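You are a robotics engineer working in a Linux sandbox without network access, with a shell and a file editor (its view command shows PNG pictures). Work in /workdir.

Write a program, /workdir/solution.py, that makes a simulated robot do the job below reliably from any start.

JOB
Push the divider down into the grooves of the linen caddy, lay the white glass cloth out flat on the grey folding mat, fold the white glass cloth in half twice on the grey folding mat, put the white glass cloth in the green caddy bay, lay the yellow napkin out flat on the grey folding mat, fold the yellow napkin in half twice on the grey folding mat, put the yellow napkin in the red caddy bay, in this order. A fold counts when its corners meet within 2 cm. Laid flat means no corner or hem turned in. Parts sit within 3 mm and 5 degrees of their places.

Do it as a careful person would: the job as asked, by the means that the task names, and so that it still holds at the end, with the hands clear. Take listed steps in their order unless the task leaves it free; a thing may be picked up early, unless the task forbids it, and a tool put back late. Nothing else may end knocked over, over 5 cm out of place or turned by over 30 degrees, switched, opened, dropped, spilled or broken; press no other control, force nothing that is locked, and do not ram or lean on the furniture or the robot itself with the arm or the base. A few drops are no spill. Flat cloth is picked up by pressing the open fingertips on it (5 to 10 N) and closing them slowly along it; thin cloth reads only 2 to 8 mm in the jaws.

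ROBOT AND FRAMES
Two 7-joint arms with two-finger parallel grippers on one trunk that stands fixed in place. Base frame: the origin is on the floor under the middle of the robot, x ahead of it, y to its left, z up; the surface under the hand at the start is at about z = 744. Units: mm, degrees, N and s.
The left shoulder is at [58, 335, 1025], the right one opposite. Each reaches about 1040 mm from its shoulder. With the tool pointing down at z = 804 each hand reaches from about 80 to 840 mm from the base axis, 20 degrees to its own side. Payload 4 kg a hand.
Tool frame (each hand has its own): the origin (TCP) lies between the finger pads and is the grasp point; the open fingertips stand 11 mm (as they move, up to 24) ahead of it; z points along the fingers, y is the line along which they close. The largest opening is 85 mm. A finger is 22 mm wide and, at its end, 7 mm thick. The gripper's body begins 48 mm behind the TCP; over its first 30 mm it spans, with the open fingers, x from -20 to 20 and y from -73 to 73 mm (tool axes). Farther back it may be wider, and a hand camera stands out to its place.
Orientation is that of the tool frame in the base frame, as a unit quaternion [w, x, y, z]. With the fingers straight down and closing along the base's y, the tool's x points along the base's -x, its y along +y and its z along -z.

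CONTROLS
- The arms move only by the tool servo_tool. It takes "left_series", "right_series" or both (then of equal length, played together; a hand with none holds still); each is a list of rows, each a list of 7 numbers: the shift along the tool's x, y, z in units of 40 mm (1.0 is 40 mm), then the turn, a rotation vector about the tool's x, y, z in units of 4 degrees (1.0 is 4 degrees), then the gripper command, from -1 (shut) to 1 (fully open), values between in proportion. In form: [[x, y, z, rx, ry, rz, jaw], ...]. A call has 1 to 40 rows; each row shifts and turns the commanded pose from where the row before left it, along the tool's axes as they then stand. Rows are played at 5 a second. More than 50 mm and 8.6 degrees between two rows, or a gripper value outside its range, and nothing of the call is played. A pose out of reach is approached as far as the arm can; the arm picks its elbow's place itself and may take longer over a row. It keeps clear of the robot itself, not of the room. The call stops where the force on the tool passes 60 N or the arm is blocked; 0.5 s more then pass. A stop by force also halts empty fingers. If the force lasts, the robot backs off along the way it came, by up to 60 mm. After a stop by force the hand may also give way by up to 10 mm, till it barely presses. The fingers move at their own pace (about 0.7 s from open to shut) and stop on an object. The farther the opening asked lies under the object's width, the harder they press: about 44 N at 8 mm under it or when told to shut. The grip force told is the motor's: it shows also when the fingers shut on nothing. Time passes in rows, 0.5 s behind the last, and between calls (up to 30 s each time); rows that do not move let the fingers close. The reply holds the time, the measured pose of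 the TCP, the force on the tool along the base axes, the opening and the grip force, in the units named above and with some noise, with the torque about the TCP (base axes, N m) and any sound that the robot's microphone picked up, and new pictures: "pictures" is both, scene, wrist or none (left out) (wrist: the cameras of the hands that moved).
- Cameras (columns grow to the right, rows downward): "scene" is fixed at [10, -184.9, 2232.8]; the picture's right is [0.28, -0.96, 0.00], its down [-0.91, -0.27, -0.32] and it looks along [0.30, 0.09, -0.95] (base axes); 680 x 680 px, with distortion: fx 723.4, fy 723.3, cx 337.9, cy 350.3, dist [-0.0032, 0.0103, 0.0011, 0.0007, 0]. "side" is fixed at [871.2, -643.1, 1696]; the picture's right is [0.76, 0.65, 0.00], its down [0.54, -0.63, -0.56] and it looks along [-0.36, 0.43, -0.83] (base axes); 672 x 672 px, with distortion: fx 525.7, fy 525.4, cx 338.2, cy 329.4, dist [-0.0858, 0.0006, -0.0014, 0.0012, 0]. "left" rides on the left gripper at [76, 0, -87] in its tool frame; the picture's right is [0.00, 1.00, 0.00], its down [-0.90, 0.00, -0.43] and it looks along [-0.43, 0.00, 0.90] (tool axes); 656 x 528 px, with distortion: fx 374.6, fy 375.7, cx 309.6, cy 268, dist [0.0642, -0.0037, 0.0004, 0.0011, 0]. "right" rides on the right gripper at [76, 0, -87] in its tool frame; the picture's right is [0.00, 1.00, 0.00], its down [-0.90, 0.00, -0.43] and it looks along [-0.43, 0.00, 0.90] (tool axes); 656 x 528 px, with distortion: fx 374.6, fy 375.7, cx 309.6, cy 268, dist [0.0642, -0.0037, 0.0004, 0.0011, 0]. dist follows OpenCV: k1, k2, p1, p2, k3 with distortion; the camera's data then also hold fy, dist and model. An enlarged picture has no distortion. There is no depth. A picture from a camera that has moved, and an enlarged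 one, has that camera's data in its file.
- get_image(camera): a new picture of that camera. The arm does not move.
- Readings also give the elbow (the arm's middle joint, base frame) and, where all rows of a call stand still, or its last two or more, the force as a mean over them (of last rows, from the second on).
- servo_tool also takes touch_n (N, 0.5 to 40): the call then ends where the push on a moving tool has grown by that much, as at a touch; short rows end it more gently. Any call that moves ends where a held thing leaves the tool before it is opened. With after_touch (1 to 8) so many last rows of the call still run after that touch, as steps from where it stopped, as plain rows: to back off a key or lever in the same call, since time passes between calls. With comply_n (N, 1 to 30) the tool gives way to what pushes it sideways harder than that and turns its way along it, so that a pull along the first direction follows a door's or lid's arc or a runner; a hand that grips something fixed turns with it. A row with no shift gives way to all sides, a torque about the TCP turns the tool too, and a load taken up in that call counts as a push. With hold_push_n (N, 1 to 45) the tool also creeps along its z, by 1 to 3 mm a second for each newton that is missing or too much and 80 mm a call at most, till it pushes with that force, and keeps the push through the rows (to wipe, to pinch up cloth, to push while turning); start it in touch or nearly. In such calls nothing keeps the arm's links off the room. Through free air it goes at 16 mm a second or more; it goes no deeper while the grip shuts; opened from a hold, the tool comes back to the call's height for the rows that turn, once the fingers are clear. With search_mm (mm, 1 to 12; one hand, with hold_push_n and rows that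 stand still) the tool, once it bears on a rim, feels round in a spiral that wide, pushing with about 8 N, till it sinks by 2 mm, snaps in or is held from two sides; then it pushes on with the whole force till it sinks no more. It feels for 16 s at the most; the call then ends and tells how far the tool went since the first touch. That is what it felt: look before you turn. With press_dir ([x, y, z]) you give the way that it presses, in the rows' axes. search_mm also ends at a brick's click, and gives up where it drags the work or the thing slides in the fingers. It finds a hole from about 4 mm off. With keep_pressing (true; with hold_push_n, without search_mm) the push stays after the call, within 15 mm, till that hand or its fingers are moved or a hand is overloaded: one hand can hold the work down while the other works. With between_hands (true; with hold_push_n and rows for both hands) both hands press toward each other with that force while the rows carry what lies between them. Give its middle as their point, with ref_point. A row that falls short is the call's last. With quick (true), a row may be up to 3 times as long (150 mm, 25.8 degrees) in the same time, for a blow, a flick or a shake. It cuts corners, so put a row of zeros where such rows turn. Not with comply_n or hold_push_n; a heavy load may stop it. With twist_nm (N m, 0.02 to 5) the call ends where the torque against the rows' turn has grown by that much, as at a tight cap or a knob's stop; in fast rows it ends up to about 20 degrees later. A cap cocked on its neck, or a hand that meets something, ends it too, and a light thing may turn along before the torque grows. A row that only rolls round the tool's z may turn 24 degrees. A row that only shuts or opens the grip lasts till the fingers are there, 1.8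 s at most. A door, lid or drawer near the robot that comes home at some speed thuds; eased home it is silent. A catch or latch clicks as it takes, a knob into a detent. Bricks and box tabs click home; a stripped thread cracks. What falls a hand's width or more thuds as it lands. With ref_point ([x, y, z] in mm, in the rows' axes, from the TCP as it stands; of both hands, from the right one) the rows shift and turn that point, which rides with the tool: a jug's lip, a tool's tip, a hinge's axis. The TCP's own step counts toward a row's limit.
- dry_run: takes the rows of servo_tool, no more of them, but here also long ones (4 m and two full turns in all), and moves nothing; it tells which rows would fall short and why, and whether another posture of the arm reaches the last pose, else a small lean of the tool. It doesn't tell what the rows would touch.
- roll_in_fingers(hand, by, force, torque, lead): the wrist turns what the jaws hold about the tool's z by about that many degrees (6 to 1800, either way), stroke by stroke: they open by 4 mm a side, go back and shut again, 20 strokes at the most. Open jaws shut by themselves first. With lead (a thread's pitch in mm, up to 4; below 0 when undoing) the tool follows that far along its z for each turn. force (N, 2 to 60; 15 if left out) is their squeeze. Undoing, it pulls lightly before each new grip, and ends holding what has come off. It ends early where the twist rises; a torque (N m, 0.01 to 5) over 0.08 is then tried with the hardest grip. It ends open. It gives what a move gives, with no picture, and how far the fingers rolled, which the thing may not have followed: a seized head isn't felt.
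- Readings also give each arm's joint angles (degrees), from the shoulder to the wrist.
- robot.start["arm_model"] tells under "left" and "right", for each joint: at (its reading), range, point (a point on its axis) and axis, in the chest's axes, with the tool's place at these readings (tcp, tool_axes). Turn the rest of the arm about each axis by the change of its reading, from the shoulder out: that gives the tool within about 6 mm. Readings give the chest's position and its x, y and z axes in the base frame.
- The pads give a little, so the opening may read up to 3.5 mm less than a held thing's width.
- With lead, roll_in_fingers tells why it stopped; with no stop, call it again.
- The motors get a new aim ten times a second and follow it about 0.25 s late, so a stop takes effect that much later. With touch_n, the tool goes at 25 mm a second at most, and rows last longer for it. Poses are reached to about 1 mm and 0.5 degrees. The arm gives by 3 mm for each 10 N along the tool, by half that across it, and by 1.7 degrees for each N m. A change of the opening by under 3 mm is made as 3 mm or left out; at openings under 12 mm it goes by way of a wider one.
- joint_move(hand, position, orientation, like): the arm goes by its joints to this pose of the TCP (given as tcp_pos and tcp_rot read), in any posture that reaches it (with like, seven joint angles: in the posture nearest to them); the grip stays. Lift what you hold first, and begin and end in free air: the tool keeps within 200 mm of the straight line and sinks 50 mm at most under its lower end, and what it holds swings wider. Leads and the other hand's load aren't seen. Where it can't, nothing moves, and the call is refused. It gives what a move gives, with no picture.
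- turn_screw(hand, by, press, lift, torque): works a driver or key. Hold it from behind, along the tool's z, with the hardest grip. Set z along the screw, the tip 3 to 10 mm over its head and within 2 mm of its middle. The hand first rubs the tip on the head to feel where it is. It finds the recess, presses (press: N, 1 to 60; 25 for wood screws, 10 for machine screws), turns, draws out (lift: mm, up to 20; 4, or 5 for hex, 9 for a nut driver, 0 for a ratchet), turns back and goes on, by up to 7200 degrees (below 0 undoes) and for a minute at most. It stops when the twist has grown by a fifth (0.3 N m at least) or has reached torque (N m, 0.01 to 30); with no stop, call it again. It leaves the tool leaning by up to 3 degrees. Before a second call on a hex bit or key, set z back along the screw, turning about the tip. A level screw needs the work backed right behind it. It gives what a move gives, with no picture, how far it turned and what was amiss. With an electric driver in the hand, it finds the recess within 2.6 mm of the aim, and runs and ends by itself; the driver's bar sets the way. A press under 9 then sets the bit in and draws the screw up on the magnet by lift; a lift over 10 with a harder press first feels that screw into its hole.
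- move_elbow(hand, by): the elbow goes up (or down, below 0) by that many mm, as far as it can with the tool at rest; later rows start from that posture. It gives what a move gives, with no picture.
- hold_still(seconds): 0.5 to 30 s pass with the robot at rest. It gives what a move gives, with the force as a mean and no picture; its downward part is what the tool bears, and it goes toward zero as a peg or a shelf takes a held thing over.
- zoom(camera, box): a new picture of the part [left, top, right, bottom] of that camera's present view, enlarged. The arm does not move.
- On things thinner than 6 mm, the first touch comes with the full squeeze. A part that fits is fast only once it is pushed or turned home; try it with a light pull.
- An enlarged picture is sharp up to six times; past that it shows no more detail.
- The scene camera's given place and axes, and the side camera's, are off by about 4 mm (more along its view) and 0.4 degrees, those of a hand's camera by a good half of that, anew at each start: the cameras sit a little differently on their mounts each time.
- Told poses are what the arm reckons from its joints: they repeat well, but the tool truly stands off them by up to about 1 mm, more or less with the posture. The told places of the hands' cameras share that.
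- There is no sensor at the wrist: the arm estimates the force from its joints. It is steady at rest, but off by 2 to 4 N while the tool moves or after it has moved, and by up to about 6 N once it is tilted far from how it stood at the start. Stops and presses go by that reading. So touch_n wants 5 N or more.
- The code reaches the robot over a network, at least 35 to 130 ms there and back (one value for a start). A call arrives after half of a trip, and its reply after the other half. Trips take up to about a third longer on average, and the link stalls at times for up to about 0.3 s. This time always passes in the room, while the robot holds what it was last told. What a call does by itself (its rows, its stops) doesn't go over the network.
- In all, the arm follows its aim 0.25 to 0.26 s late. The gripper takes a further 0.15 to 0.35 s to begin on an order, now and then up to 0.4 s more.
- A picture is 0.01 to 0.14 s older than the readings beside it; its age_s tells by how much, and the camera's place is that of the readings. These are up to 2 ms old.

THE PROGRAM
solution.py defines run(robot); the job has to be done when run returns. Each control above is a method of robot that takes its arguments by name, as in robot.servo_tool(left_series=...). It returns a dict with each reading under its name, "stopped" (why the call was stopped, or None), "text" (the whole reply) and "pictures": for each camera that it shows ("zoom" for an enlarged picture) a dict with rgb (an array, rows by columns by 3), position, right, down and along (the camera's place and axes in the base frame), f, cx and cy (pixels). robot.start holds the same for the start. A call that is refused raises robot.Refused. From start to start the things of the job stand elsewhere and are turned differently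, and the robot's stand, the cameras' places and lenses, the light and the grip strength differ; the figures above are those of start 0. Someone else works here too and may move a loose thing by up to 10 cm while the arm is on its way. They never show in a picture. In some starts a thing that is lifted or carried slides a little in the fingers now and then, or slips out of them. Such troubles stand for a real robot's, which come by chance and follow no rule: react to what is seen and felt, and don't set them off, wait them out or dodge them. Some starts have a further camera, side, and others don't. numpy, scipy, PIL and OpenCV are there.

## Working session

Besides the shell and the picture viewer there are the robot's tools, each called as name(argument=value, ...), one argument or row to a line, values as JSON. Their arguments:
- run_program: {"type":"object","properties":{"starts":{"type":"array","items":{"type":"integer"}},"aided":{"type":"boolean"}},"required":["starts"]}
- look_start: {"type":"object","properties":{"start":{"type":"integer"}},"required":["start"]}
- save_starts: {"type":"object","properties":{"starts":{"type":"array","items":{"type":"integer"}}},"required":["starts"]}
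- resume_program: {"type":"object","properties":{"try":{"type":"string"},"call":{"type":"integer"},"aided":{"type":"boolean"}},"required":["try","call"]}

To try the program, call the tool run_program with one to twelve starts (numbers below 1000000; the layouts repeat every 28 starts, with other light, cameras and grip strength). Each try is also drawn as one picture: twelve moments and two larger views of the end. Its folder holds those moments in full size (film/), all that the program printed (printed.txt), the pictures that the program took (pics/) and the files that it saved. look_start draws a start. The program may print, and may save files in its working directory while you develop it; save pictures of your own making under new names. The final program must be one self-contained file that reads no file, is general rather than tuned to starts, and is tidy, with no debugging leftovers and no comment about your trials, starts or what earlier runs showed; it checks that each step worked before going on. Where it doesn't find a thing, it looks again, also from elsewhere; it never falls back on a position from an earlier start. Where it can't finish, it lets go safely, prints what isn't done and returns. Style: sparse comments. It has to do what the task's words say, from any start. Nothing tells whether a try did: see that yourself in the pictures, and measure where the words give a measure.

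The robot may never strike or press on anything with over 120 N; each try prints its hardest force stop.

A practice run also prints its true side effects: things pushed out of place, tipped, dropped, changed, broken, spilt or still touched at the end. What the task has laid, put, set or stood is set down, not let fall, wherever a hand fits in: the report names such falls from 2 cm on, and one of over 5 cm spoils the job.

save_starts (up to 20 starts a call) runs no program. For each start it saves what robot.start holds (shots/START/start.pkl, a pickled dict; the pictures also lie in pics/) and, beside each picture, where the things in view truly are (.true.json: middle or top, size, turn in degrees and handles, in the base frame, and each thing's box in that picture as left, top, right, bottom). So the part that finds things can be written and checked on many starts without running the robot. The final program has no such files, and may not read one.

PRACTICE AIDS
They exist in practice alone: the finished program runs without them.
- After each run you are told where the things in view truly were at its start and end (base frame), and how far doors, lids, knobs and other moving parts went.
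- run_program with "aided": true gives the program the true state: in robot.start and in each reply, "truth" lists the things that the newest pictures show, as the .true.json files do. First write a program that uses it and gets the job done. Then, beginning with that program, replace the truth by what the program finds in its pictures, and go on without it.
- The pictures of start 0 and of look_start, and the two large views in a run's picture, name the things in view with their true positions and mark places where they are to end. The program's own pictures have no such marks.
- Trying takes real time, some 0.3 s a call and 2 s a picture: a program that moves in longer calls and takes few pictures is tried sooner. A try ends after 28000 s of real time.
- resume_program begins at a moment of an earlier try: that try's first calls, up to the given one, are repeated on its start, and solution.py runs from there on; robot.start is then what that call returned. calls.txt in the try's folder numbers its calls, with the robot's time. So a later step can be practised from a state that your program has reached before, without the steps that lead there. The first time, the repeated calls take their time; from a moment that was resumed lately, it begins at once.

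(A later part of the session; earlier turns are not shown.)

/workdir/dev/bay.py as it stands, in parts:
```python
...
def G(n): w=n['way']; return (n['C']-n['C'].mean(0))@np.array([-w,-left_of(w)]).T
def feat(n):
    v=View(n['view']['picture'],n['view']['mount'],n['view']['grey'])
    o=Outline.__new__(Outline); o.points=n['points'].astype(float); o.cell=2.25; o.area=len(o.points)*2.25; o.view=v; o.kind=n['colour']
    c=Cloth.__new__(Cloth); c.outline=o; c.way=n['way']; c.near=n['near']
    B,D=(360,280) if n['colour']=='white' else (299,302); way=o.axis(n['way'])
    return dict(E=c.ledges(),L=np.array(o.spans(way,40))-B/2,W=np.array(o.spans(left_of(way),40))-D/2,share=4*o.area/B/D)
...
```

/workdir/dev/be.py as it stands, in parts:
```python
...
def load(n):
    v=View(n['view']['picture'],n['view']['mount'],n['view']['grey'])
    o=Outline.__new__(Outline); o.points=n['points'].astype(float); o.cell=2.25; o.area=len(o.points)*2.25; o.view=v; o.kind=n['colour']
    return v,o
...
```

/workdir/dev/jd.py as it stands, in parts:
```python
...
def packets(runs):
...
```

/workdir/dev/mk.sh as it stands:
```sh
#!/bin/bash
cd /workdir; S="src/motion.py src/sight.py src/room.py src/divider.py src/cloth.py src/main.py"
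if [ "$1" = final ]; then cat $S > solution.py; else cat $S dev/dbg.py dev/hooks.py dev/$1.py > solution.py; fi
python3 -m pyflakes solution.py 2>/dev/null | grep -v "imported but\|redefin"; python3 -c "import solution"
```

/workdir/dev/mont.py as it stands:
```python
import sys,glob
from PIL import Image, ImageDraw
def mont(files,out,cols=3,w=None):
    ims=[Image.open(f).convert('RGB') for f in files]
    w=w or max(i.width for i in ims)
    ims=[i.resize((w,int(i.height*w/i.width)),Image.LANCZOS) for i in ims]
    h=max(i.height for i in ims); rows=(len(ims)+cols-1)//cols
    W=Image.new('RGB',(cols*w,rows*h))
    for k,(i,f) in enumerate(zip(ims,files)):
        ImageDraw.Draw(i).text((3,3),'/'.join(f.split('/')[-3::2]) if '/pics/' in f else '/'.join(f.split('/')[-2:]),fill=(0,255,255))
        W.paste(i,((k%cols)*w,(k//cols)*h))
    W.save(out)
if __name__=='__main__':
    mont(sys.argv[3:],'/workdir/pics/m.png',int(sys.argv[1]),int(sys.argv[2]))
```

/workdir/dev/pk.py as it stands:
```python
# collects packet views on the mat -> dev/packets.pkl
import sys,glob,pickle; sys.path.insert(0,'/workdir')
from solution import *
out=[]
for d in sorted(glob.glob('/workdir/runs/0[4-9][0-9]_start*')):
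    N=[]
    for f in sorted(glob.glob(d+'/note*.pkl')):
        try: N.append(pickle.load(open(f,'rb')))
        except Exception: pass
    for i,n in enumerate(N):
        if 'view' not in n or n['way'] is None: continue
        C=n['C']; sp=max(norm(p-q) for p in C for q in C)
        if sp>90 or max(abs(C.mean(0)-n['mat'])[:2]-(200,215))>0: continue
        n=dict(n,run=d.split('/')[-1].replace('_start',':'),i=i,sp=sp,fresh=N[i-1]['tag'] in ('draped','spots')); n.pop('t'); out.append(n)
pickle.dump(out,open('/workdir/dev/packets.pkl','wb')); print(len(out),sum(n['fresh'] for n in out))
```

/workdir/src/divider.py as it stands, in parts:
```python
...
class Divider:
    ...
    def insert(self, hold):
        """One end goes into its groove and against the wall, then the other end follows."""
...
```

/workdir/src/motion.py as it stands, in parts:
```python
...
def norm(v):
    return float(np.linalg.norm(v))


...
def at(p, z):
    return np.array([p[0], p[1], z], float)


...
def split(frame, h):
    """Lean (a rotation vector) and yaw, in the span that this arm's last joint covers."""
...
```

```bash
cd /workdir && dev/mk.sh final && python3 dev/pk.py && cat > dev/jt.py <<'E'
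import sys,pickle; sys.path.insert(0,'/workdir'); sys.path.insert(0,'/workdir/dev')
from bay import *
ALL=pickle.load(open('/workdir/dev/packets.pkl','rb'))
def f2(n):
    n=dict(n); n['near']=at(n['near'],751); f=feat(n); g=G(n)
    D=np.array([[-4,4.5],[1.5,-2],[1.5,-2],[1,-.5]]); p=g+D
    f.update(run=n['run'],i=n['i'],colour=n['colour'],fresh=n['fresh'],sp=n['sp'],G=g,post=max(norm(a-b) for a in p for b in p)); return f
if __name__=='__main__':
    F=Pool(2).map(f2,[n for n in ALL if n['run']>='056']); pickle.dump(F,open('/workdir/dev/feat2.pkl','wb'))
E
python3 dev/jt.py && cat > dev/jv.py <<'E'
import sys,pickle,numpy as np
def J(v): return ' '.join('%3.0f'%x for x in v)
F=[f for f in pickle.load(open('/workdir/dev/feat2.pkl','rb')) if f['colour']==sys.argv[1] and f['sp']<float(sys.argv[2]) and f['run']>=sys.argv[3]]
for f in sorted(F,key=lambda f:max(f['sp'],f['post'])):
    g=f['G']; print(f['run'].ljust(6),'F' if f['fresh'] else ' ','%3.0f%3.0f'%(f['sp'],f['post']),'a',J(g[:,0]),'b',J(g[:,1]),'|E',J(f['E']),'|L',J(f['L']),'|W',J(f['W']),'|%.2f'%f['share'])
E
python3 dev/jv.py white 40 057
```

```text
397 227
058:8  F  12  6 a   4  -5  -1   2 b  -5   2   2   1 |E   2   2   3  10 |L   3  -2   1 |W   6   1   4 |1.01
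060:14 F  10 13 a   4  -5  -1   3 b   4   2  -3  -3 |E   3   2   2   2 |L   2   0   1 |W   5   1   4 |1.01
057:21 F  13 12 a   4  -8   0   4 b   2  -1  -1  -0 |E   8   3   3   3 |L   2   2  -2 |W   7   4   3 |1.02
059:15 F  12 13 a   6  -5  -2   1 b   3   3  -1  -5 |E   2   2   2   2 |L   1  -0  -1 |W   3  -1   2 |0.99
060:4  F  11 14 a   3  -5  -1   4 b   5  -2  -1  -2 |E   5   2   3   0 |L   0   0   1 |W   4   2   6 |1.01
059:13 F  13 14 a   5  -7  -1   2 b   5   1  -2  -4 |E   4   2   2   0 |L   2   2   1 |W   5   2   5 |1.01
057:16 F  14 12 a   5  -8  -1   4 b  -0  -0  -2   2 |E   6   2   2   6 |L   2   1  -2 |W   5   3   4 |1.01
060:18 F  15 14 a   3  -9   0   6 b  -2   1  -1   2 |E   4   0   0   8 |L   0  -2  -3 |W   6   3   2 |1.00
057:4  F  10 15 a   1  -5   0   3 b   5   0  -1  -4 |E   3   2   2   0 |L  -0  -1  -4 |W   4  -0   4 |0.98
060:17 F  14 16 a   6  -5  -2   1 b   7   0  -3  -4 |E   6   2   3   0 |L   3  -0  -0 |W   6  -2  10 |1.02
057:20 F  17 15 a  -1  -1   4  -2 b  -1   7   4  -9 |E   2  10   2  10 |L   2   4   2 |W   3   8   9 |1.04
058:10 F  17 15 a   4 -10   1   5 b  -0   3   1  -4 |E   4   3   2   4 |L   3   1  -2 |W   5  -1   2 |0.99
060:1  F  17 16 a   6  -6  -1   1 b   1   5   4 -10 |E   0   8   2   2 |L   2   1  -4 |W   3  -0   3 |0.98
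059:7  F  17 17 a  -3  -9   6   7 b  -0  -3   2   1 |E  40   2   2   8 |L   5   3  -0 |W   6   1   4 |1.00
059:11 F  16 17 a   4  -6  -1   3 b  -2  -4  -5  10 |E  14   2   3  15 |L   1   2   1 |W   6  10  15 |1.06
057:17 F  17 15 a   1  -5   2   1 b  -4   8   4  -7 |E   2   8   2  12 |L   1   3   2 |W   4   4   9 |1.03
060:20 F  18 18 a   5  -9  -0   4 b   4  -5  -6   6 |E  13   3   2   3 |L   3   4   5 |W   7   9  12 |1.07
059:24 F  15 19 a   1  -5   1   3 b   3   3   2  -9 |E   2   8   2   0 |L  -0   1  -3 |W   5  -1   1 |0.98
058:11 F  15 19 a   3  -7   2   3 b   5   3   2  -9 |E   2   3   2   3 |L   2  -0  -3 |W   1  -1   2 |0.98
060:19    19 16 a   9 -10  -5   6 b  -1   4   0  -3 |E   3   3   2   4 |L   4   2   2 |W   8  -1   2 |1.02
060:21 F  19 15 a   7 -11  -0   4 b  -2   2   0  -1 |E   3   3   3   6 |L   4   3   3 |W   4   2   3 |1.03
058:15 F  13 20 a   1  -4  -0   4 b   7  -0  -0  -6 |E   6   3   3   0 |L   1  -2  -5 |W   4   1   7 |0.99
058:9  F  20 19 a   5 -12   1   6 b   3   5  -5  -3 |E   3   2   3   5 |L   4   2   2 |W   5  -0   2 |1.01
060:12 F  14 20 a   1  -6   1   3 b   7  -0  -1  -6 |E   4   2   2   0 |L  -0  -3  -7 |W   3  -1   7 |0.98
058:24 F  14 20 a   2  -4   1   2 b   5   2   1  -9 |E   2   4   2   0 |L   1  -1  -4 |W   4  -1   2 |0.98
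060:6  F  16 21 a   5  -7   1   1 b   6   2   1  -9 |E   2   6   3   0 |L   4   1  -4 |W   1  -1   3 |0.99
057:14 F  15 21 a   1  -4   1   2 b   6   2   1  -9 |E   3   4   2   2 |L   1  -1  -3 |W   2  -1   4 |0.99
060:16 F  17 21 a   4  -7   1   2 b   5   4   1 -10 |E   2   7   2   0 |L   2   2  -1 |W   4  -1   3 |0.99
059:11 F  21 22 a   8  -6  -2  -0 b   3   6   5 -14 |E   2   4   3   3 |L   1  -3  -6 |W   6  -3   3 |0.98
058:5  F  16 22 a  -2  -1   1   2 b   6   3   1  -9 |E   2   8   3   0 |L   0  -1  -5 |W   4  -0   3 |0.98
059:2  F  17 22 a   5  -5  -2   3 b   9   1  -2  -8 |E   6   3   2   0 |L  -0  -5  -7 |W   4   1   8 |0.99
058:13 F  17 22 a   1  -3   1   2 b   6   3   2 -11 |E   3   8   2   0 |L   0   2  -3 |W   2  -2   3 |0.98
060:3  F  18 22 a   5  -5   0   0 b   5   5   3 -13 |E   2  10   2   0 |L   3   1  -3 |W   2   0   4 |0.99
060:19 F  16 23 a   1  -5  -0   4 b  10  -5  -7   2 |E  12   3   2   2 |L   2   3   5 |W   7   5  16 |1.06
057:19 F  19 23 a   3  -6   2   1 b   5 -11   2   4 |E   6   2   2   2 |L   1   2  -1 |W   6   1   4 |1.01
059:15 F  17 24 a   0  -4  -1   5 b  11  -2  -6  -2 |E  10   2   2   0 |L   1   2   4 |W   5   3  16 |1.04
059:2     18 24 a   0  -3  -1   4 b  10   0  -3  -7 |E   7   3   2   0 |L   0  -5  -7 |W   3   3   9 |0.98
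059:9  F  24 20 a   6 -13   4   3 b  -6   8   3  -6 |E   3   4   3  12 |L   4   1  -3 |W  -0   2  11 |1.01
059:22 F  18 25 a   1  -4  -0   4 b  11  -2  -7  -3 |E   9   2   3   2 |L   3   1   4 |W   7   2  16 |1.05
059:5  F  18 25 a  -0  -5   0   5 b  10  -1  -1  -7 |E   8   2   2   0 |L   4  -2  -8 |W   5   3  10 |1.00
058:2  F  19 25 a  -1  -4   2   3 b   9   1   0 -10 |E   5   4   3   0 |L   2  -0  -5 |W   5   0   8 |1.00
059:9  F  25 18 a   1  -5   4   1 b -11   0  12  -1 |E   3   2   3  22 |L   2   1  -0 |W   5  -3   0 |0.98
060:20    25 22 a  10 -14  -4   8 b  -4   5   1  -2 |E   3   3   2   4 |L   6   5   5 |W   8   0   2 |1.03
059:10 F  22 26 a  -1 -10   4   7 b  10 -10  -2   2 |E  10   3   2   2 |L   2   2   5 |W   8   4  11 |1.03
058:7     26 27 a   8 -15   2   5 b  -0  -8  -1  10 |E  23   0   3  16 |L   7  11   5 |W   4   4  10 |1.02
058:7  F  28 29 a   7 -13   2   4 b  -3 -10   0  12 |E  20   2   3  18 |L   4   8   7 |W   3   6  14 |1.03
058:2     24 31 a  -9  -2   4   7 b  10  -1   0  -9 |E   0   0   0   0 |L -174 -174 -174 |W -137 -137 -137 |0.00
058:2     24 31 a  -9  -2   4   7 b  10  -1   0  -9 |E  10   4   2   2 |L   1  -4  -4 |W   2   2  12 |1.00
```

```bash
cd /workdir && python3 dev/jv.py yellow 36 059
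```

```text
059:5  F   7  4 a   2  -2  -1   1 b  -3   2   0   1 |E   3   4   0   7 |L  -2  -3  -2 |W   2  -5  -2 |0.95
061:21     7  8 a   4  -1  -3   0 b  -0   1  -2   2 |E   4   4   0   4 |L  -4  -5  -4 |W   2   0  -1 |0.96
060:12 F   7  8 a   3  -1  -3   2 b   0   3  -2  -2 |E   0   3   0   6 |L  -5  -5  -3 |W  -2  -5  -1 |0.93
061:7      9  9 a   1  -3  -1   3 b  -2   5  -1  -2 |E   0   8   0   6 |L  -2  -1  -5 |W  -1  -4  -1 |0.94
061:9     11  7 a   5  -4  -4   3 b  -3   3  -1   1 |E   4   0   0   8 |L  -2  -6  -9 |W  -2  -4  -3 |0.93
059:0  F  12 11 a   5  -3  -2   0 b  -4   6   4  -6 |E   2   6   0   8 |L  -1  -3  -3 |W  -1  -5   4 |0.96
059:9  F  13  9 a   4  -7   2   1 b  -4   3   6  -4 |E   0   0   0  10 |L  -4  -4 -12 |W  -4  -2   5 |0.93
059:8  F  14 12 a   7  -7  -2   2 b   2  -2   5  -5 |E   0   0   0   6 |L  -1  -5 -12 |W  -7  -3   1 |0.92
059:2  F  13 14 a   7  -2  -5   0 b   2  -2  -4   4 |E   0   0   0   6 |L  -0  -4  -3 |W  -0  -0   5 |0.97
061:4     14 14 a   4  -7  -3   5 b   0  -2  -2   4 |E   0   0   0  10 |L  -4  -6  -6 |W   2   1   1 |0.95
061:1     14 15 a   3  -9   5  -0 b   2   2   3  -8 |E   0   4   4   4 |L  -4  -6  -8 |W  -4  -1  -0 |0.93
061:21 F   9 15 a   2  -0  -2   1 b   4  -2  -5   3 |E   8   0   0   3 |L  -5  -5  -5 |W   2   1   2 |0.96
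060:18 F  16 11 a   8  -4  -5   0 b  -3   6   3  -6 |E   0   3   0   8 |L  -0  -5  -3 |W  -3  -3   5 |0.95
059:2     12 16 a   4  -2  -3   1 b   4  -2  -5   3 |E  10   0   0   4 |L  -2  -4  -1 |W   1   0   4 |0.98
061:12    15 16 a   1  -2  -1   2 b  -1  -5  -5  10 |E  10   0   0  14 |L  -4  -8  -2 |W   3   8  11 |0.99
060:20    16 17 a   2  -7   4   2 b   3  -7   5  -1 |E   0   5   0   6 |L   0  -2  -2 |W  -6  -6  -2 |0.94
060:20 F  17 17 a   5 -10   3   2 b   2  -5   5  -1 |E   3   3   0   6 |L   1   1   1 |W  -1  -7  -4 |0.95
061:12    16 18 a   3  -3  -1   2 b   0  -5  -5  10 |E  12   0   0   0 |L  -3  -7  -1 |W   2   9  11 |1.00
061:1  F  18 12 a   8  -9   2  -2 b  -3   3   5  -5 |E   0   0   0   9 |L   0  -3 -10 |W  -1  -2   4 |0.95
061:12    18 17 a   6  -3  -3   0 b  -5  -4  -3  12 |E   7   0   0  18 |L  -1  -7  -3 |W   3   7  10 |1.00
060:6  F  18 17 a   3  -0  -1  -2 b  -8   9   7  -9 |E   0  20   0  14 |L  -6  -1   2 |W  -2   1  12 |0.96
061:19    13 19 a   3  -2  -2   2 b   7  -4  -5   1 |E   6   0   0   3 |L  -2  -5  -3 |W   2  -1   8 |0.97
061:12    16 19 a  -2   0  -0   2 b   4  -6  -7   9 |E  12   0   0   0 |L -34 -23  -7 |W   1   8  10 |0.86
061:21    12 19 a  -7   5   4  -2 b   2   1  -1  -2 |E   2  22   0   0 |L  -4  -7 -14 |W  -1   1  -1 |0.92
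061:9     11 19 a  -4   2   3  -1 b   4  -1  -4   1 |E   6  10   0   2 |L  -3  -7  -8 |W  -1   1  -0 |0.94
061:12    19 16 a   3  -2  -3   2 b  -7  -3  -2  12 |E   4   0   0  20 |L  -2  -6  -7 |W   2   5  10 |0.98
059:15 F  17 19 a   4  -3  -5   4 b   8  -1  -5  -3 |E   4   0   0   0 |L  -3  -3  -2 |W   2  -2   6 |0.97
059:22 F  15 20 a   3  -2  -3   2 b   8  -5  -5   3 |E   8   0   0   0 |L  -2  -5  -3 |W   0   0   8 |0.97
061:4     20 16 a   9 -10  -5   6 b  -5   1   0   4 |E   0   0   0  16 |L   1  -4  -9 |W  -2   0   2 |0.96
061:4     13 20 a  -3  -0   1   2 b   6  -6  -6   6 |E  14   0   0   6 |L  -3  -7  -9 |W  -5   4   7 |0.95
060:6     18 20 a  -4   2   1   0 b   1   6   4 -12 |E   0   0   0   4 |L  -4  -3   1 |W  -3  -4  -1 |0.95
061:19    16 21 a   3  -4  -3   3 b   9  -4  -5   1 |E   6   0   0   0 |L  -1  -5  -2 |W   1  -1   9 |0.98
061:0     14 21 a   0  -2  -1   3 b   8  -2  -6  -0 |E   4   0   0   0 |L  -2  -6  -5 |W  -1  -1   6 |0.94
061:19    15 21 a   3  -3  -2   3 b   9  -4  -6   1 |E   6   0   0   0 |L  -1  -4  -2 |W   1   0   7 |0.98
061:9  F  20 21 a   3  -1  -2   1 b   5  -7  -9  11 |E  18   0   0  10 |L  -2  -5  -6 |W   2   9  16 |1.00
061:2     15 22 a   1  -3  -1   3 b   7  -1  -8   2 |E   6   0   0   3 |L  -2  -4  -8 |W  -4  -2   5 |0.95
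060:19    22 20 a  -0   0   0  -0 b  -5   9   9 -13 |E   0  18   4  12 |L  -3  -3   1 |W   5  -1   1 |0.97
061:13 F  21 22 a   6 -12   1   4 b   7  -3  -8   4 |E  38   0   0   0 |L  -0  -4 -16 |W  -1  -5   6 |0.92
061:19    17 22 a   4  -4  -3   3 b   9  -5  -6   1 |E   6   0   0   0 |L  -1  -5  -1 |W   2  -1  10 |0.98
059:13 F  22 17 a   3  -1   0  -2 b -11  11   8  -8 |E   0  18   3  17 |L  -2  -3  -0 |W  -0   2  11 |0.97
059:9     16 23 a  -5  -4   4   5 b   5  -2   3  -6 |E   0   6   0   0 |L   3  -2  -8 |W  -7  -4  -1 |0.94
059:24 F  17 23 a   4  -3  -1  -0 b   8  -6  -8   5 |E  14   0   0   3 |L  -1  -3  -3 |W  -2   2   9 |0.98
059:24 F  19 23 a   4  -1  -4   1 b  10  -4  -6  -0 |E   4   0   0   0 |L  -2  -4  -2 |W   0  -2   9 |0.98
061:19 F  18 24 a   3  -3  -3   2 b  10  -6  -7   4 |E  10   0   0   4 |L  -1  -4  -1 |W   2   2  12 |0.99
060:19 F  24 20 a   3  -1  -1  -1 b -12  11  11 -10 |E   0  23   0  20 |L  -3  -1   3 |W   5   4  13 |0.98
059:24 F  21 24 a   7  -7  -2   2 b   6  -5 -11  10 |E  16   0   0   6 |L   1  -3  -3 |W  -2   4  11 |0.98
059:15 F  23 24 a   7  -6  -5   3 b   3  -7  -9  13 |E  21   0   0  13 |L  -2  -3  -2 |W   4  10  18 |1.01
061:19    18 25 a   0  -0  -3   3 b  11  -5  -7  -0 |E   6   0   0   0 |L -11  -8  -3 |W  -1  -0  10 |0.94
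061:2     17 25 a  -1  -3   0   3 b   9  -3  -8   2 |E   6   0   0   0 |L  -1  -5  -6 |W   0  -0   8 |0.96
061:2     18 25 a   1  -5  -0   4 b   9  -3  -9   2 |E   6   0   0   0 |L  -3  -6  -4 |W   1  -1   7 |0.95
061:7     18 25 a  -9  -1   2   8 b   4   2  -3  -3 |E   3  10   0   0 |L   2  -4  -3 |W   0  -0  -1 |0.96
061:1     19 25 a  -7  -4  11  -0 b   5   0   2  -7 |E   0  12   0   0 |L   0   1  -2 |W  -0  -3   1 |0.97
061:0  F  25 23 a  13 -12 -11   9 b   3   1  -3  -2 |E   3   0   0   3 |L  -4  -6  -5 |W  -1  -5  -1 |0.92
061:9     17 25 a  -7   4   7  -4 b   4  -2  -5   3 |E   8  10   0   0 |L  -2  -6  -6 |W  -0   3   4 |0.96
061:4  F  24 25 a   7  -8  -4   4 b   0  -7  -8  14 |E  15   0   0  17 |L  -2  -4  -4 |W   2   9  17 |1.01
061:12 F  24 25 a   5  -3  -4   1 b   3  -9  -8  14 |E  17   0   0  14 |L  -0  -5  -2 |W   4  11  19 |1.02
061:4     18 26 a  -5   0   2   3 b   9  -8  -6   6 |E  15   0   0   0 |L -12 -11  -9 |W  -8   3  10 |0.91
061:4     18 26 a  -5   1   2   3 b   9  -8  -6   6 |E  14   0   0   4 |L  -2  -8  -8 |W  -7   4  10 |0.95
059:13 F  19 26 a  -6   2   2   2 b   5   4   5 -13 |E   0  18   0   2 |L  -2  -1   2 |W   0  -1  -1 |0.98
061:2     20 27 a   0  -5  -1   5 b  11  -3  -9   1 |E   7   0   0   0 |L  -1  -6  -5 |W   1   0   9 |0.96
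061:7  F  23 28 a   2  -3  -1   2 b   9  -7 -12  11 |E  18   0   0   6 |L  -3  -4  -1 |W   1   5  13 |1.00
061:5  F  27 28 a   3 -11   4   5 b  -8  -8   2  14 |E   2   0   0  24 |L   1  -2  -2 |W  -0  -7   8 |0.94
060:17 F  23 28 a   4  -1  -5   2 b  10 -11 -11  12 |E  21   0   0   6 |L  -1  -6  -7 |W   2   9  17 |0.98
060:1  F  28 23 a  10 -18   4   4 b  -1  -2   5  -2 |E   0   0   0  10 |L   6   0  -7 |W  -3  -7  -2 |0.94
061:2  F  22 29 a   1  -3  -1   3 b  10  -5 -11   6 |E  12   0   0   3 |L  -3  -3  -5 |W  -4   3  11 |0.97
061:2     22 30 a  -3  -1   1   3 b  12  -4 -10   1 |E   8   0   0   0 |L -10  -7  -8 |W  -0   0  12 |0.93
061:13    22 30 a  -0  -9   4   5 b  12  -6 -10   3 |E  22   0   0   0 |L  -2  -9  -1 |W  -2   1  11 |0.95
061:21    23 31 a -11   9   9  -7 b   6  -2  -4   0 |E   5  24   0   0 |L  -2   1  -3 |W  -1   0   3 |0.97
060:14 F  32 32 a  -4  17   2 -15 b  -3   2   4  -3 |E   0  28  21   6 |L   3   3   6 |W  -6  -4   2 |0.97
060:6     26 33 a -11   3   2   6 b   7   3   1 -12 |E   0   0   0   0 |L  -1  -7  -3 |W  -3  -4   1 |0.93
059:7  F  28 34 a   1  -2  -1   2 b  12 -16  -7  10 |E  18   0   0   0 |L  -6  -5  -4 |W   2   8  15 |0.98
060:16 F  35 28 a  15  -3   4 -16 b -11  -4  12   4 |E   0   0   0  21 |L   3   2  -4 |W  -0  -2   0 |0.95
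060:3     35 30 a  16 -19  -4   8 b  -7  -7  19  -4 |E   0   0   0  21 |L   5   5   0 |W  -6   4   6 |1.00
061:0     28 36 a  -6   0   2   4 b  17  -5 -10  -2 |E  10   0   0   0 |L  -2  -3  -4 |W  -2   4  17 |0.97
061:0     28 36 a  -8   1   3   5 b  16  -5  -9  -2 |E  10   0   0   0 |L  -2  -5  -3 |W  -2   4  17 |0.97
061:21    28 36 a -14  12  12 -10 b   7  -3  -5   2 |E   8  27   0   0 |L   4   4  -2 |W  -0   3   8 |1.00
061:13    29 37 a  -3  -4   4   3 b  17  -8 -11   2 |E  18   0   0   0 |L  -1  -7  -1 |W   1   4  18 |0.99
061:13    29 37 a  -4  -2   3   3 b  17  -8 -11   2 |E  14   0   0   0 |L  -1  -4  -0 |W   1   4  20 |1.00
060:4  F  36 38 a  11 -17  -2   8 b  12 -10 -18  16 |E  20   0   0   7 |L   7   8   5 |W  -3  16  -4 |1.03
061:5     31 39 a -13  -4   9   8 b  13 -17  -4   9 |E  10   0   8   2 |L  -0  -5 -10 |W  -1  -6  12 |0.93
061:13    32 40 a  -5   0   3   2 b  18  -9 -12   3 |E  13   0   0   0 |L -31 -22  -7 |W   4  14  22 |0.88
061:9     33 41 a -15  11  14 -10 b   9  -5  -9   5 |E  12  16  24   0 |L   5   1  -2 |W  -1   4  11 |1.00
061:9     33 41 a -14  11  13 -10 b   9  -6  -9   5 |E  11  15  23   0 |L  -3  -2  -5 |W  -1   4  10 |0.96
061:3  F  33 42 a -12  11   1   1 b   5 -19   7   6 |E  12  12   0   4 |L   7  -2  -4 |W  -2  -0   5 |0.97
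061:21    35 42 a -17  13  14  -9 b   9  -4  -6   2 |E  10  28   0   0 |L  -5  -2  -7 |W   1   6  10 |0.97
061:1     35 43 a -16   0  17  -1 b  12  -2  -3  -7 |E   4  18   0   0 |L  11   5   2 |W   1   1   8 |1.01
```

```bash
cd /workdir && cat > dev/jf.py <<'E'
import sys,pickle,numpy as np
from scipy import optimize
F=[f for f in pickle.load(open('/workdir/dev/feat2.pkl','rb')) if f['colour']==sys.argv[1] and f['sp']<27 and f['run']>='058' and f['share']>0.9 and f['E'][0]<30 and min(f['L'][:2])>-10]
def spread(p): return np.linalg.norm(p[:,None]-p[None],axis=-1).max()
D=np.array([[-4,4.5],[1.5,-2],[1.5,-2],[1,-.5]])*(0.6 if sys.argv[1]=='white' else 1); R=np.array([[0,-.5],[0,.5],[0,.5],[0,-.5]])
def cost(g): return max(spread(g),spread(g+D))
fan=np.array([(f['G'][0,1]+f['G'][3,1]-f['G'][1,1]-f['G'][2,1])/2 for f in F])
best=np.array([min(range(-30,30),key=lambda r:cost(f['G']+R*r)) for f in F])
for name,y in (('fan',fan),('best',best)):
  for cols in ('E0 E1','E0 E1 E3','E0 E1 c3','E0 E1 c3 W2','E0 E1 E3 W2'):
    X=np.array([[1]+[dict(E0=f['E'][0],E1=f['E'][1],E3=f['E'][3],c3=min(f['E'][3],9),W2=f['W'][2])[c] for c in cols.split()] for f in F])
    p=optimize.least_squares(lambda p:X@p-y,np.zeros(X.shape[1]),loss='soft_l1',f_scale=3).x
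    print(name,cols,np.round(p,2),'rms',np.std(X@p-y).round(1), 'cost',np.mean([cost(f['G']+R*r) for f,r in zip(F,X@p)]).round(1) if name=='best' else '')
print(len(F),np.mean([cost(f['G']) for f in F]),np.mean([cost(f['G']+R*r) for f,r in zip(F,best)]))
E
python3 dev/jf.py yellow; python3 dev/jf.py white
```

```text
fan E0 E1 [ 0.5   0.99 -0.55] rms 5.0 cost 
fan E0 E1 E3 [ 2.38  1.07 -0.54 -0.44] rms 4.4 cost 
fan E0 E1 c3 [ 3.14  1.13 -0.53 -0.88] rms 4.1 cost 
fan E0 E1 c3 W2 [ 3.05  1.06 -0.53 -0.87  0.09] rms 4.0 cost 
fan E0 E1 E3 W2 [ 2.24  0.87 -0.53 -0.48  0.26] rms 4.4 cost 
best E0 E1 [ 1.23  0.88 -0.71] rms 7.2 cost 16.0
best E0 E1 E3 [ 2.66  1.03 -0.43 -0.55] rms 6.1 cost 15.5
best E0 E1 c3 [ 3.7   1.05 -0.41 -0.99] rms 5.9 cost 15.5
best E0 E1 c3 W2 [ 3.78  1.13 -0.39 -0.98 -0.1 ] rms 5.8 cost 15.5
best E0 E1 E3 W2 [ 2.7   0.94 -0.46 -0.57  0.11] rms 6.1 cost 15.5
64 20.611315091442933 14.177213104427885
fan E0 E1 [-4.55  1.14 -0.48] rms 3.7 cost 
fan E0 E1 E3 [-2.17  1.17 -0.79 -0.52] rms 2.6 cost 
fan E0 E1 c3 [-1.7   1.12 -0.84 -0.68] rms 2.9 cost 
fan E0 E1 c3 W2 [-2.36  0.64 -0.78 -0.53  0.43] rms 2.7 cost 
fan E0 E1 E3 W2 [-2.62  0.79 -0.76 -0.44  0.35] rms 2.4 cost 
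best E0 E1 [-5.81  0.97 -0.96] rms 4.5 cost 18.4
best E0 E1 E3 [-3.81  1.02 -1.24 -0.36] rms 4.2 cost 18.2
best E0 E1 c3 [-4.17  0.98 -1.18 -0.33] rms 4.3 cost 18.3
best E0 E1 c3 W2 [-5.12  0.6  -1.07 -0.19  0.36] rms 4.4 cost 18.2
best E0 E1 E3 W2 [-4.34  0.77 -1.18 -0.3   0.24] rms 4.2 cost 18.1
38 18.783095116624168 17.221791557369382
```

```bash
cd /workdir && for n in 18 3 6; do echo == $n; head -14 runs/060_start$n/log.txt | cut -c1-220; done; sed -n '8,42p' runs/060_start18/calls.txt | tr '\n' ';'; ls runs/060_start18/pics | head -40; ls runs/060_start18 runs/060_start18/film
```

```text
== 18
[69] divider at [818, 84, 745] [0, 0, 100] 50
[89]   SHORT {'right': [1, -1, -28]} [([789, 82, 841], [19, 84, -49, 4, 22, 74, 79])] REACH
[131]   SHORT {'right': [1, 0, -14]} [([617, -641, 875], [-58, 46, -33, 86, 5, 31, 43])] 
[165] divider at [588, -15, 745] [0, 0, 100] 106
[213]   SHORT {'right': [0, 1, -13]} [([615, -641, 861], [-36, 54, -16, 56, 14, 70, 29])] 
[228]   SHORT {'right': [0, 0, -22]} [([611, -642, 878], [-28, 52, 4, 55, -4, 73, -50])] 
[228] divider home True 148
[235] white see [[-142, 614, -3], [-230, 268, -28], [26, 181, 2], [125, 529, -3]] 747.0 1.0 err ([[1, -3], [26, -12], [-1, -2], [-3, -1]], np.True_) t 154
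[235]   drag left [40, -18, 0]
[259] white see [[-152, 588, -3], [-197, 230, -3], [67, 182, 3], [124, 537, -3]] 756.0 1.0 err ([[1, -3], [-1, 2], [0, -2], [-1, -1]], np.True_) t 165
[313]   pinch [(2.0, 41.7), (2.5, 41.9)]
[415] white see [[-149, 158, 2], [-145, -183, 1], [128, -192, 1], [122, 169, 1]] 753.0 0.99 err ([[0, 1], [-1, -1], [-1, -3], [2, -2]], np.True_) t 208
[415] flat? [343, 274, 363, 273] 0.977 [104, 104, 95, 96] OK
[468]   pinch [(2.5, 16.1), (2.5, 41.9)]
== 3
[63] divider at [817, -38, 745] [0, 0, 100] 50
[79]   SHORT {'right': [4, 0, -17]} [([791, -38, 852], [10, 82, -45, 4, 16, 86, 81])] REACH
[141] divider at [586, -119, 745] [0, 0, 100] 99
[204]   SHORT {'right': [-1, 0, -18]} [([620, -469, 882], [-20, 45, -11, 71, 9, 65, -4])] 
[204] divider home True 141
[212] white see [[-203, 568, -3], [-177, 208, 3], [103, 220, 2], [77, 580, -3]] 748.0 1.0 err ([[0, -5], [0, -6], [-1, -2], [-1, -4]], np.True_) t 147
[212]   drag left [34, -12, 0]
[234]   drag left [-2, 36, 0]
[261] white see [[-173, 567, -3], [-187, 255, -3], [89, 213, 3], [84, 573, -3]] 768.0 0.93 err ([[3, -2], [1, -2], [4, -3], [1, -4]], np.True_) t 166
[324]   pinch [(2.3, 35.8), (2.3, 35.8)]
[414] white see [[-148, 156, 1], [-144, -187, 1], [131, -193, 2], [125, 168, 1]] 751.0 1.0 err ([[-1, 0], [0, -5], [2, -4], [2, -2]], np.True_) t 210
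[414] flat? [348, 278, 363, 276] 0.995 [108, 108, 98, 98] OK
[461]   pinch [(2.3, 15.1), (2.3, 35.6)]
[529] white see gapL [1, 6] gapR [4, 9] len 353 356 [[-63, -163, 1], [-150, 182, 1]] 760.0 0.53 t 248 
== 6
[64] divider at [747, -59, 745] [0, 0, 100] 49
[125]   SHORT {'right': [0, 0, -15]} [([519, -533, 903], [-13, 34, 17, 88, -11, 59, -50])] 
[125] divider home False 88
[156] divider at [520, -534, 758] [12, 1, 99] 104
[210] divider at [486, -118, 745] [0, 0, 100] 144
[269]   SHORT {'right': [0, 0, -15]} [([523, -533, 885], [-11, 36, 21, 89, -14, 58, -47])] 
[269] divider home True 183
[279] white see [[-183, 529, -3], [-167, 168, 1], [114, 172, 2], [97, 533, -2]] 746.0 1.0 err ([[2, -3], [-8, 2], [0, -4], [-1, -3]], np.True_) t 190
[279]   drag left [-2, 60, 0]
[313] white see [[-175, 540, -3], [-189, 235, -3], [82, 175, 1], [104, 534, -2]] 765.0 0.96 err ([[3, -2], [0, -1], [2, -4], [1, -4]], np.True_) t 202
[379]   pinch [(2.4, 25.6), (2.4, 25.8)]
[468] white see [[-147, 170, 1], [-145, -182, 1], [129, -197, 2], [130, 164, 1]] 751.0 1.0 err ([[-2, 0], [-1, -1], [1, -2], [2, 0]], np.True_) t 244
[468] flat? [353, 277, 363, 281] 0.998 [97, 110, 94, 101] OK
[520]   pinch [(2.4, 25.7), (2.4, 25.1)]
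8 39.8 s servo_tool;9 43.7 s servo_tool;10 47.6 s servo_tool;11 49.7 s servo_tool;12 52.7 s servo_tool;13 55.1 s servo_tool;14 58.6 s servo_tool;15 60.0 s servo_tool;16 61.5 s servo_tool;17 66.4 s servo_tool;18 68.2 s servo_tool;19 71.6 s servo_tool;20 74.3 s servo_tool;21 76.8 s servo_tool;22 77.8 s servo_tool;23 79.2 s servo_tool;24 80.4 s servo_tool;25 82.6 s servo_tool;26 84.3 s servo_tool;27 89.7 s servo_tool;28 91.1 s servo_tool;29 92.5 s servo_tool;30 94.2 s servo_tool;31 96.4 s servo_tool;32 98.2 s servo_tool;33 105.9 s servo_tool;34 109.5 s servo_tool;35 111.9 s servo_tool;36 115.3 s servo_tool;37 116.9 s servo_tool;38 118.1 s servo_tool;39 123.3 s servo_tool;40 125.1 s servo_tool;41 127.2 s servo_tool;42 129.4 s servo_tool;000_left.json
000_left.png
000_right.json
000_right.png
000_scene.json
000_scene.png
000_side.json
000_side.png
005_left.json
005_left.png
005_right.json
005_right.png
006_right.json
006_right.png
008_right.json
008_right.png
009_right.json
009_right.png
013_left.json
013_left.png
016_right.json
016_right.png
017_right.json
017_right.png
027_right.json
027_right.png
029_right.json
029_right.png
044_right.json
044_right.png
046_right.json
046_right.png
047_right.json
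047_right.png
057_right.json
057_right.png
075_left.json
075_left.png
082_left.json
082_left.png
runs/060_start18:
calls.txt
film
film.png
log.txt
note001.pkl
note002.pkl
note003.pkl
note004.pkl
note005.pkl
note006.pkl
note007.pkl
note008.pkl
note009.pkl
note010.pkl
note011.pkl
note012.pkl
note013.pkl
note014.pkl
note015.pkl
note016.pkl
note017.pkl
note018.pkl
note019.pkl
note020.pkl
pics
printed.txt
solution.py

runs/060_start18/film:
00_0s.png
01_31s.png
02_55s.png
03_90s.png
04_118s.png
05_147s.png
06_191s.png
07_237s.png
08_297s.png
09_399s.png
10_498s.png
11_600s.png
```

```bash
cd /workdir && python3 dev/mont.py 3 520 runs/060_start18/pics/027_right.png runs/060_start18/pics/029_right.png runs/060_start18/pics/046_right.png runs/060_start18/film/02_55s.png runs/060_start18/film/03_90s.png runs/060_start18/film/04_118s.png; for k in 027 029 046; do python3 -c "
import json;d=json.load(open('runs/060_start18/pics/${k}_right.json'));print(d.get('position'),d.get('along'))"; done
```

```text
[547.7, -405.8, 1073.4] [-0.0058, -0.0097, -0.9999]
[534.0, -622.4, 1073.5] [-0.0059, -0.0014, -1.0]
[604.3, -85.3, 1162.6] [-0.0021, -0.0076, -1.0]
```

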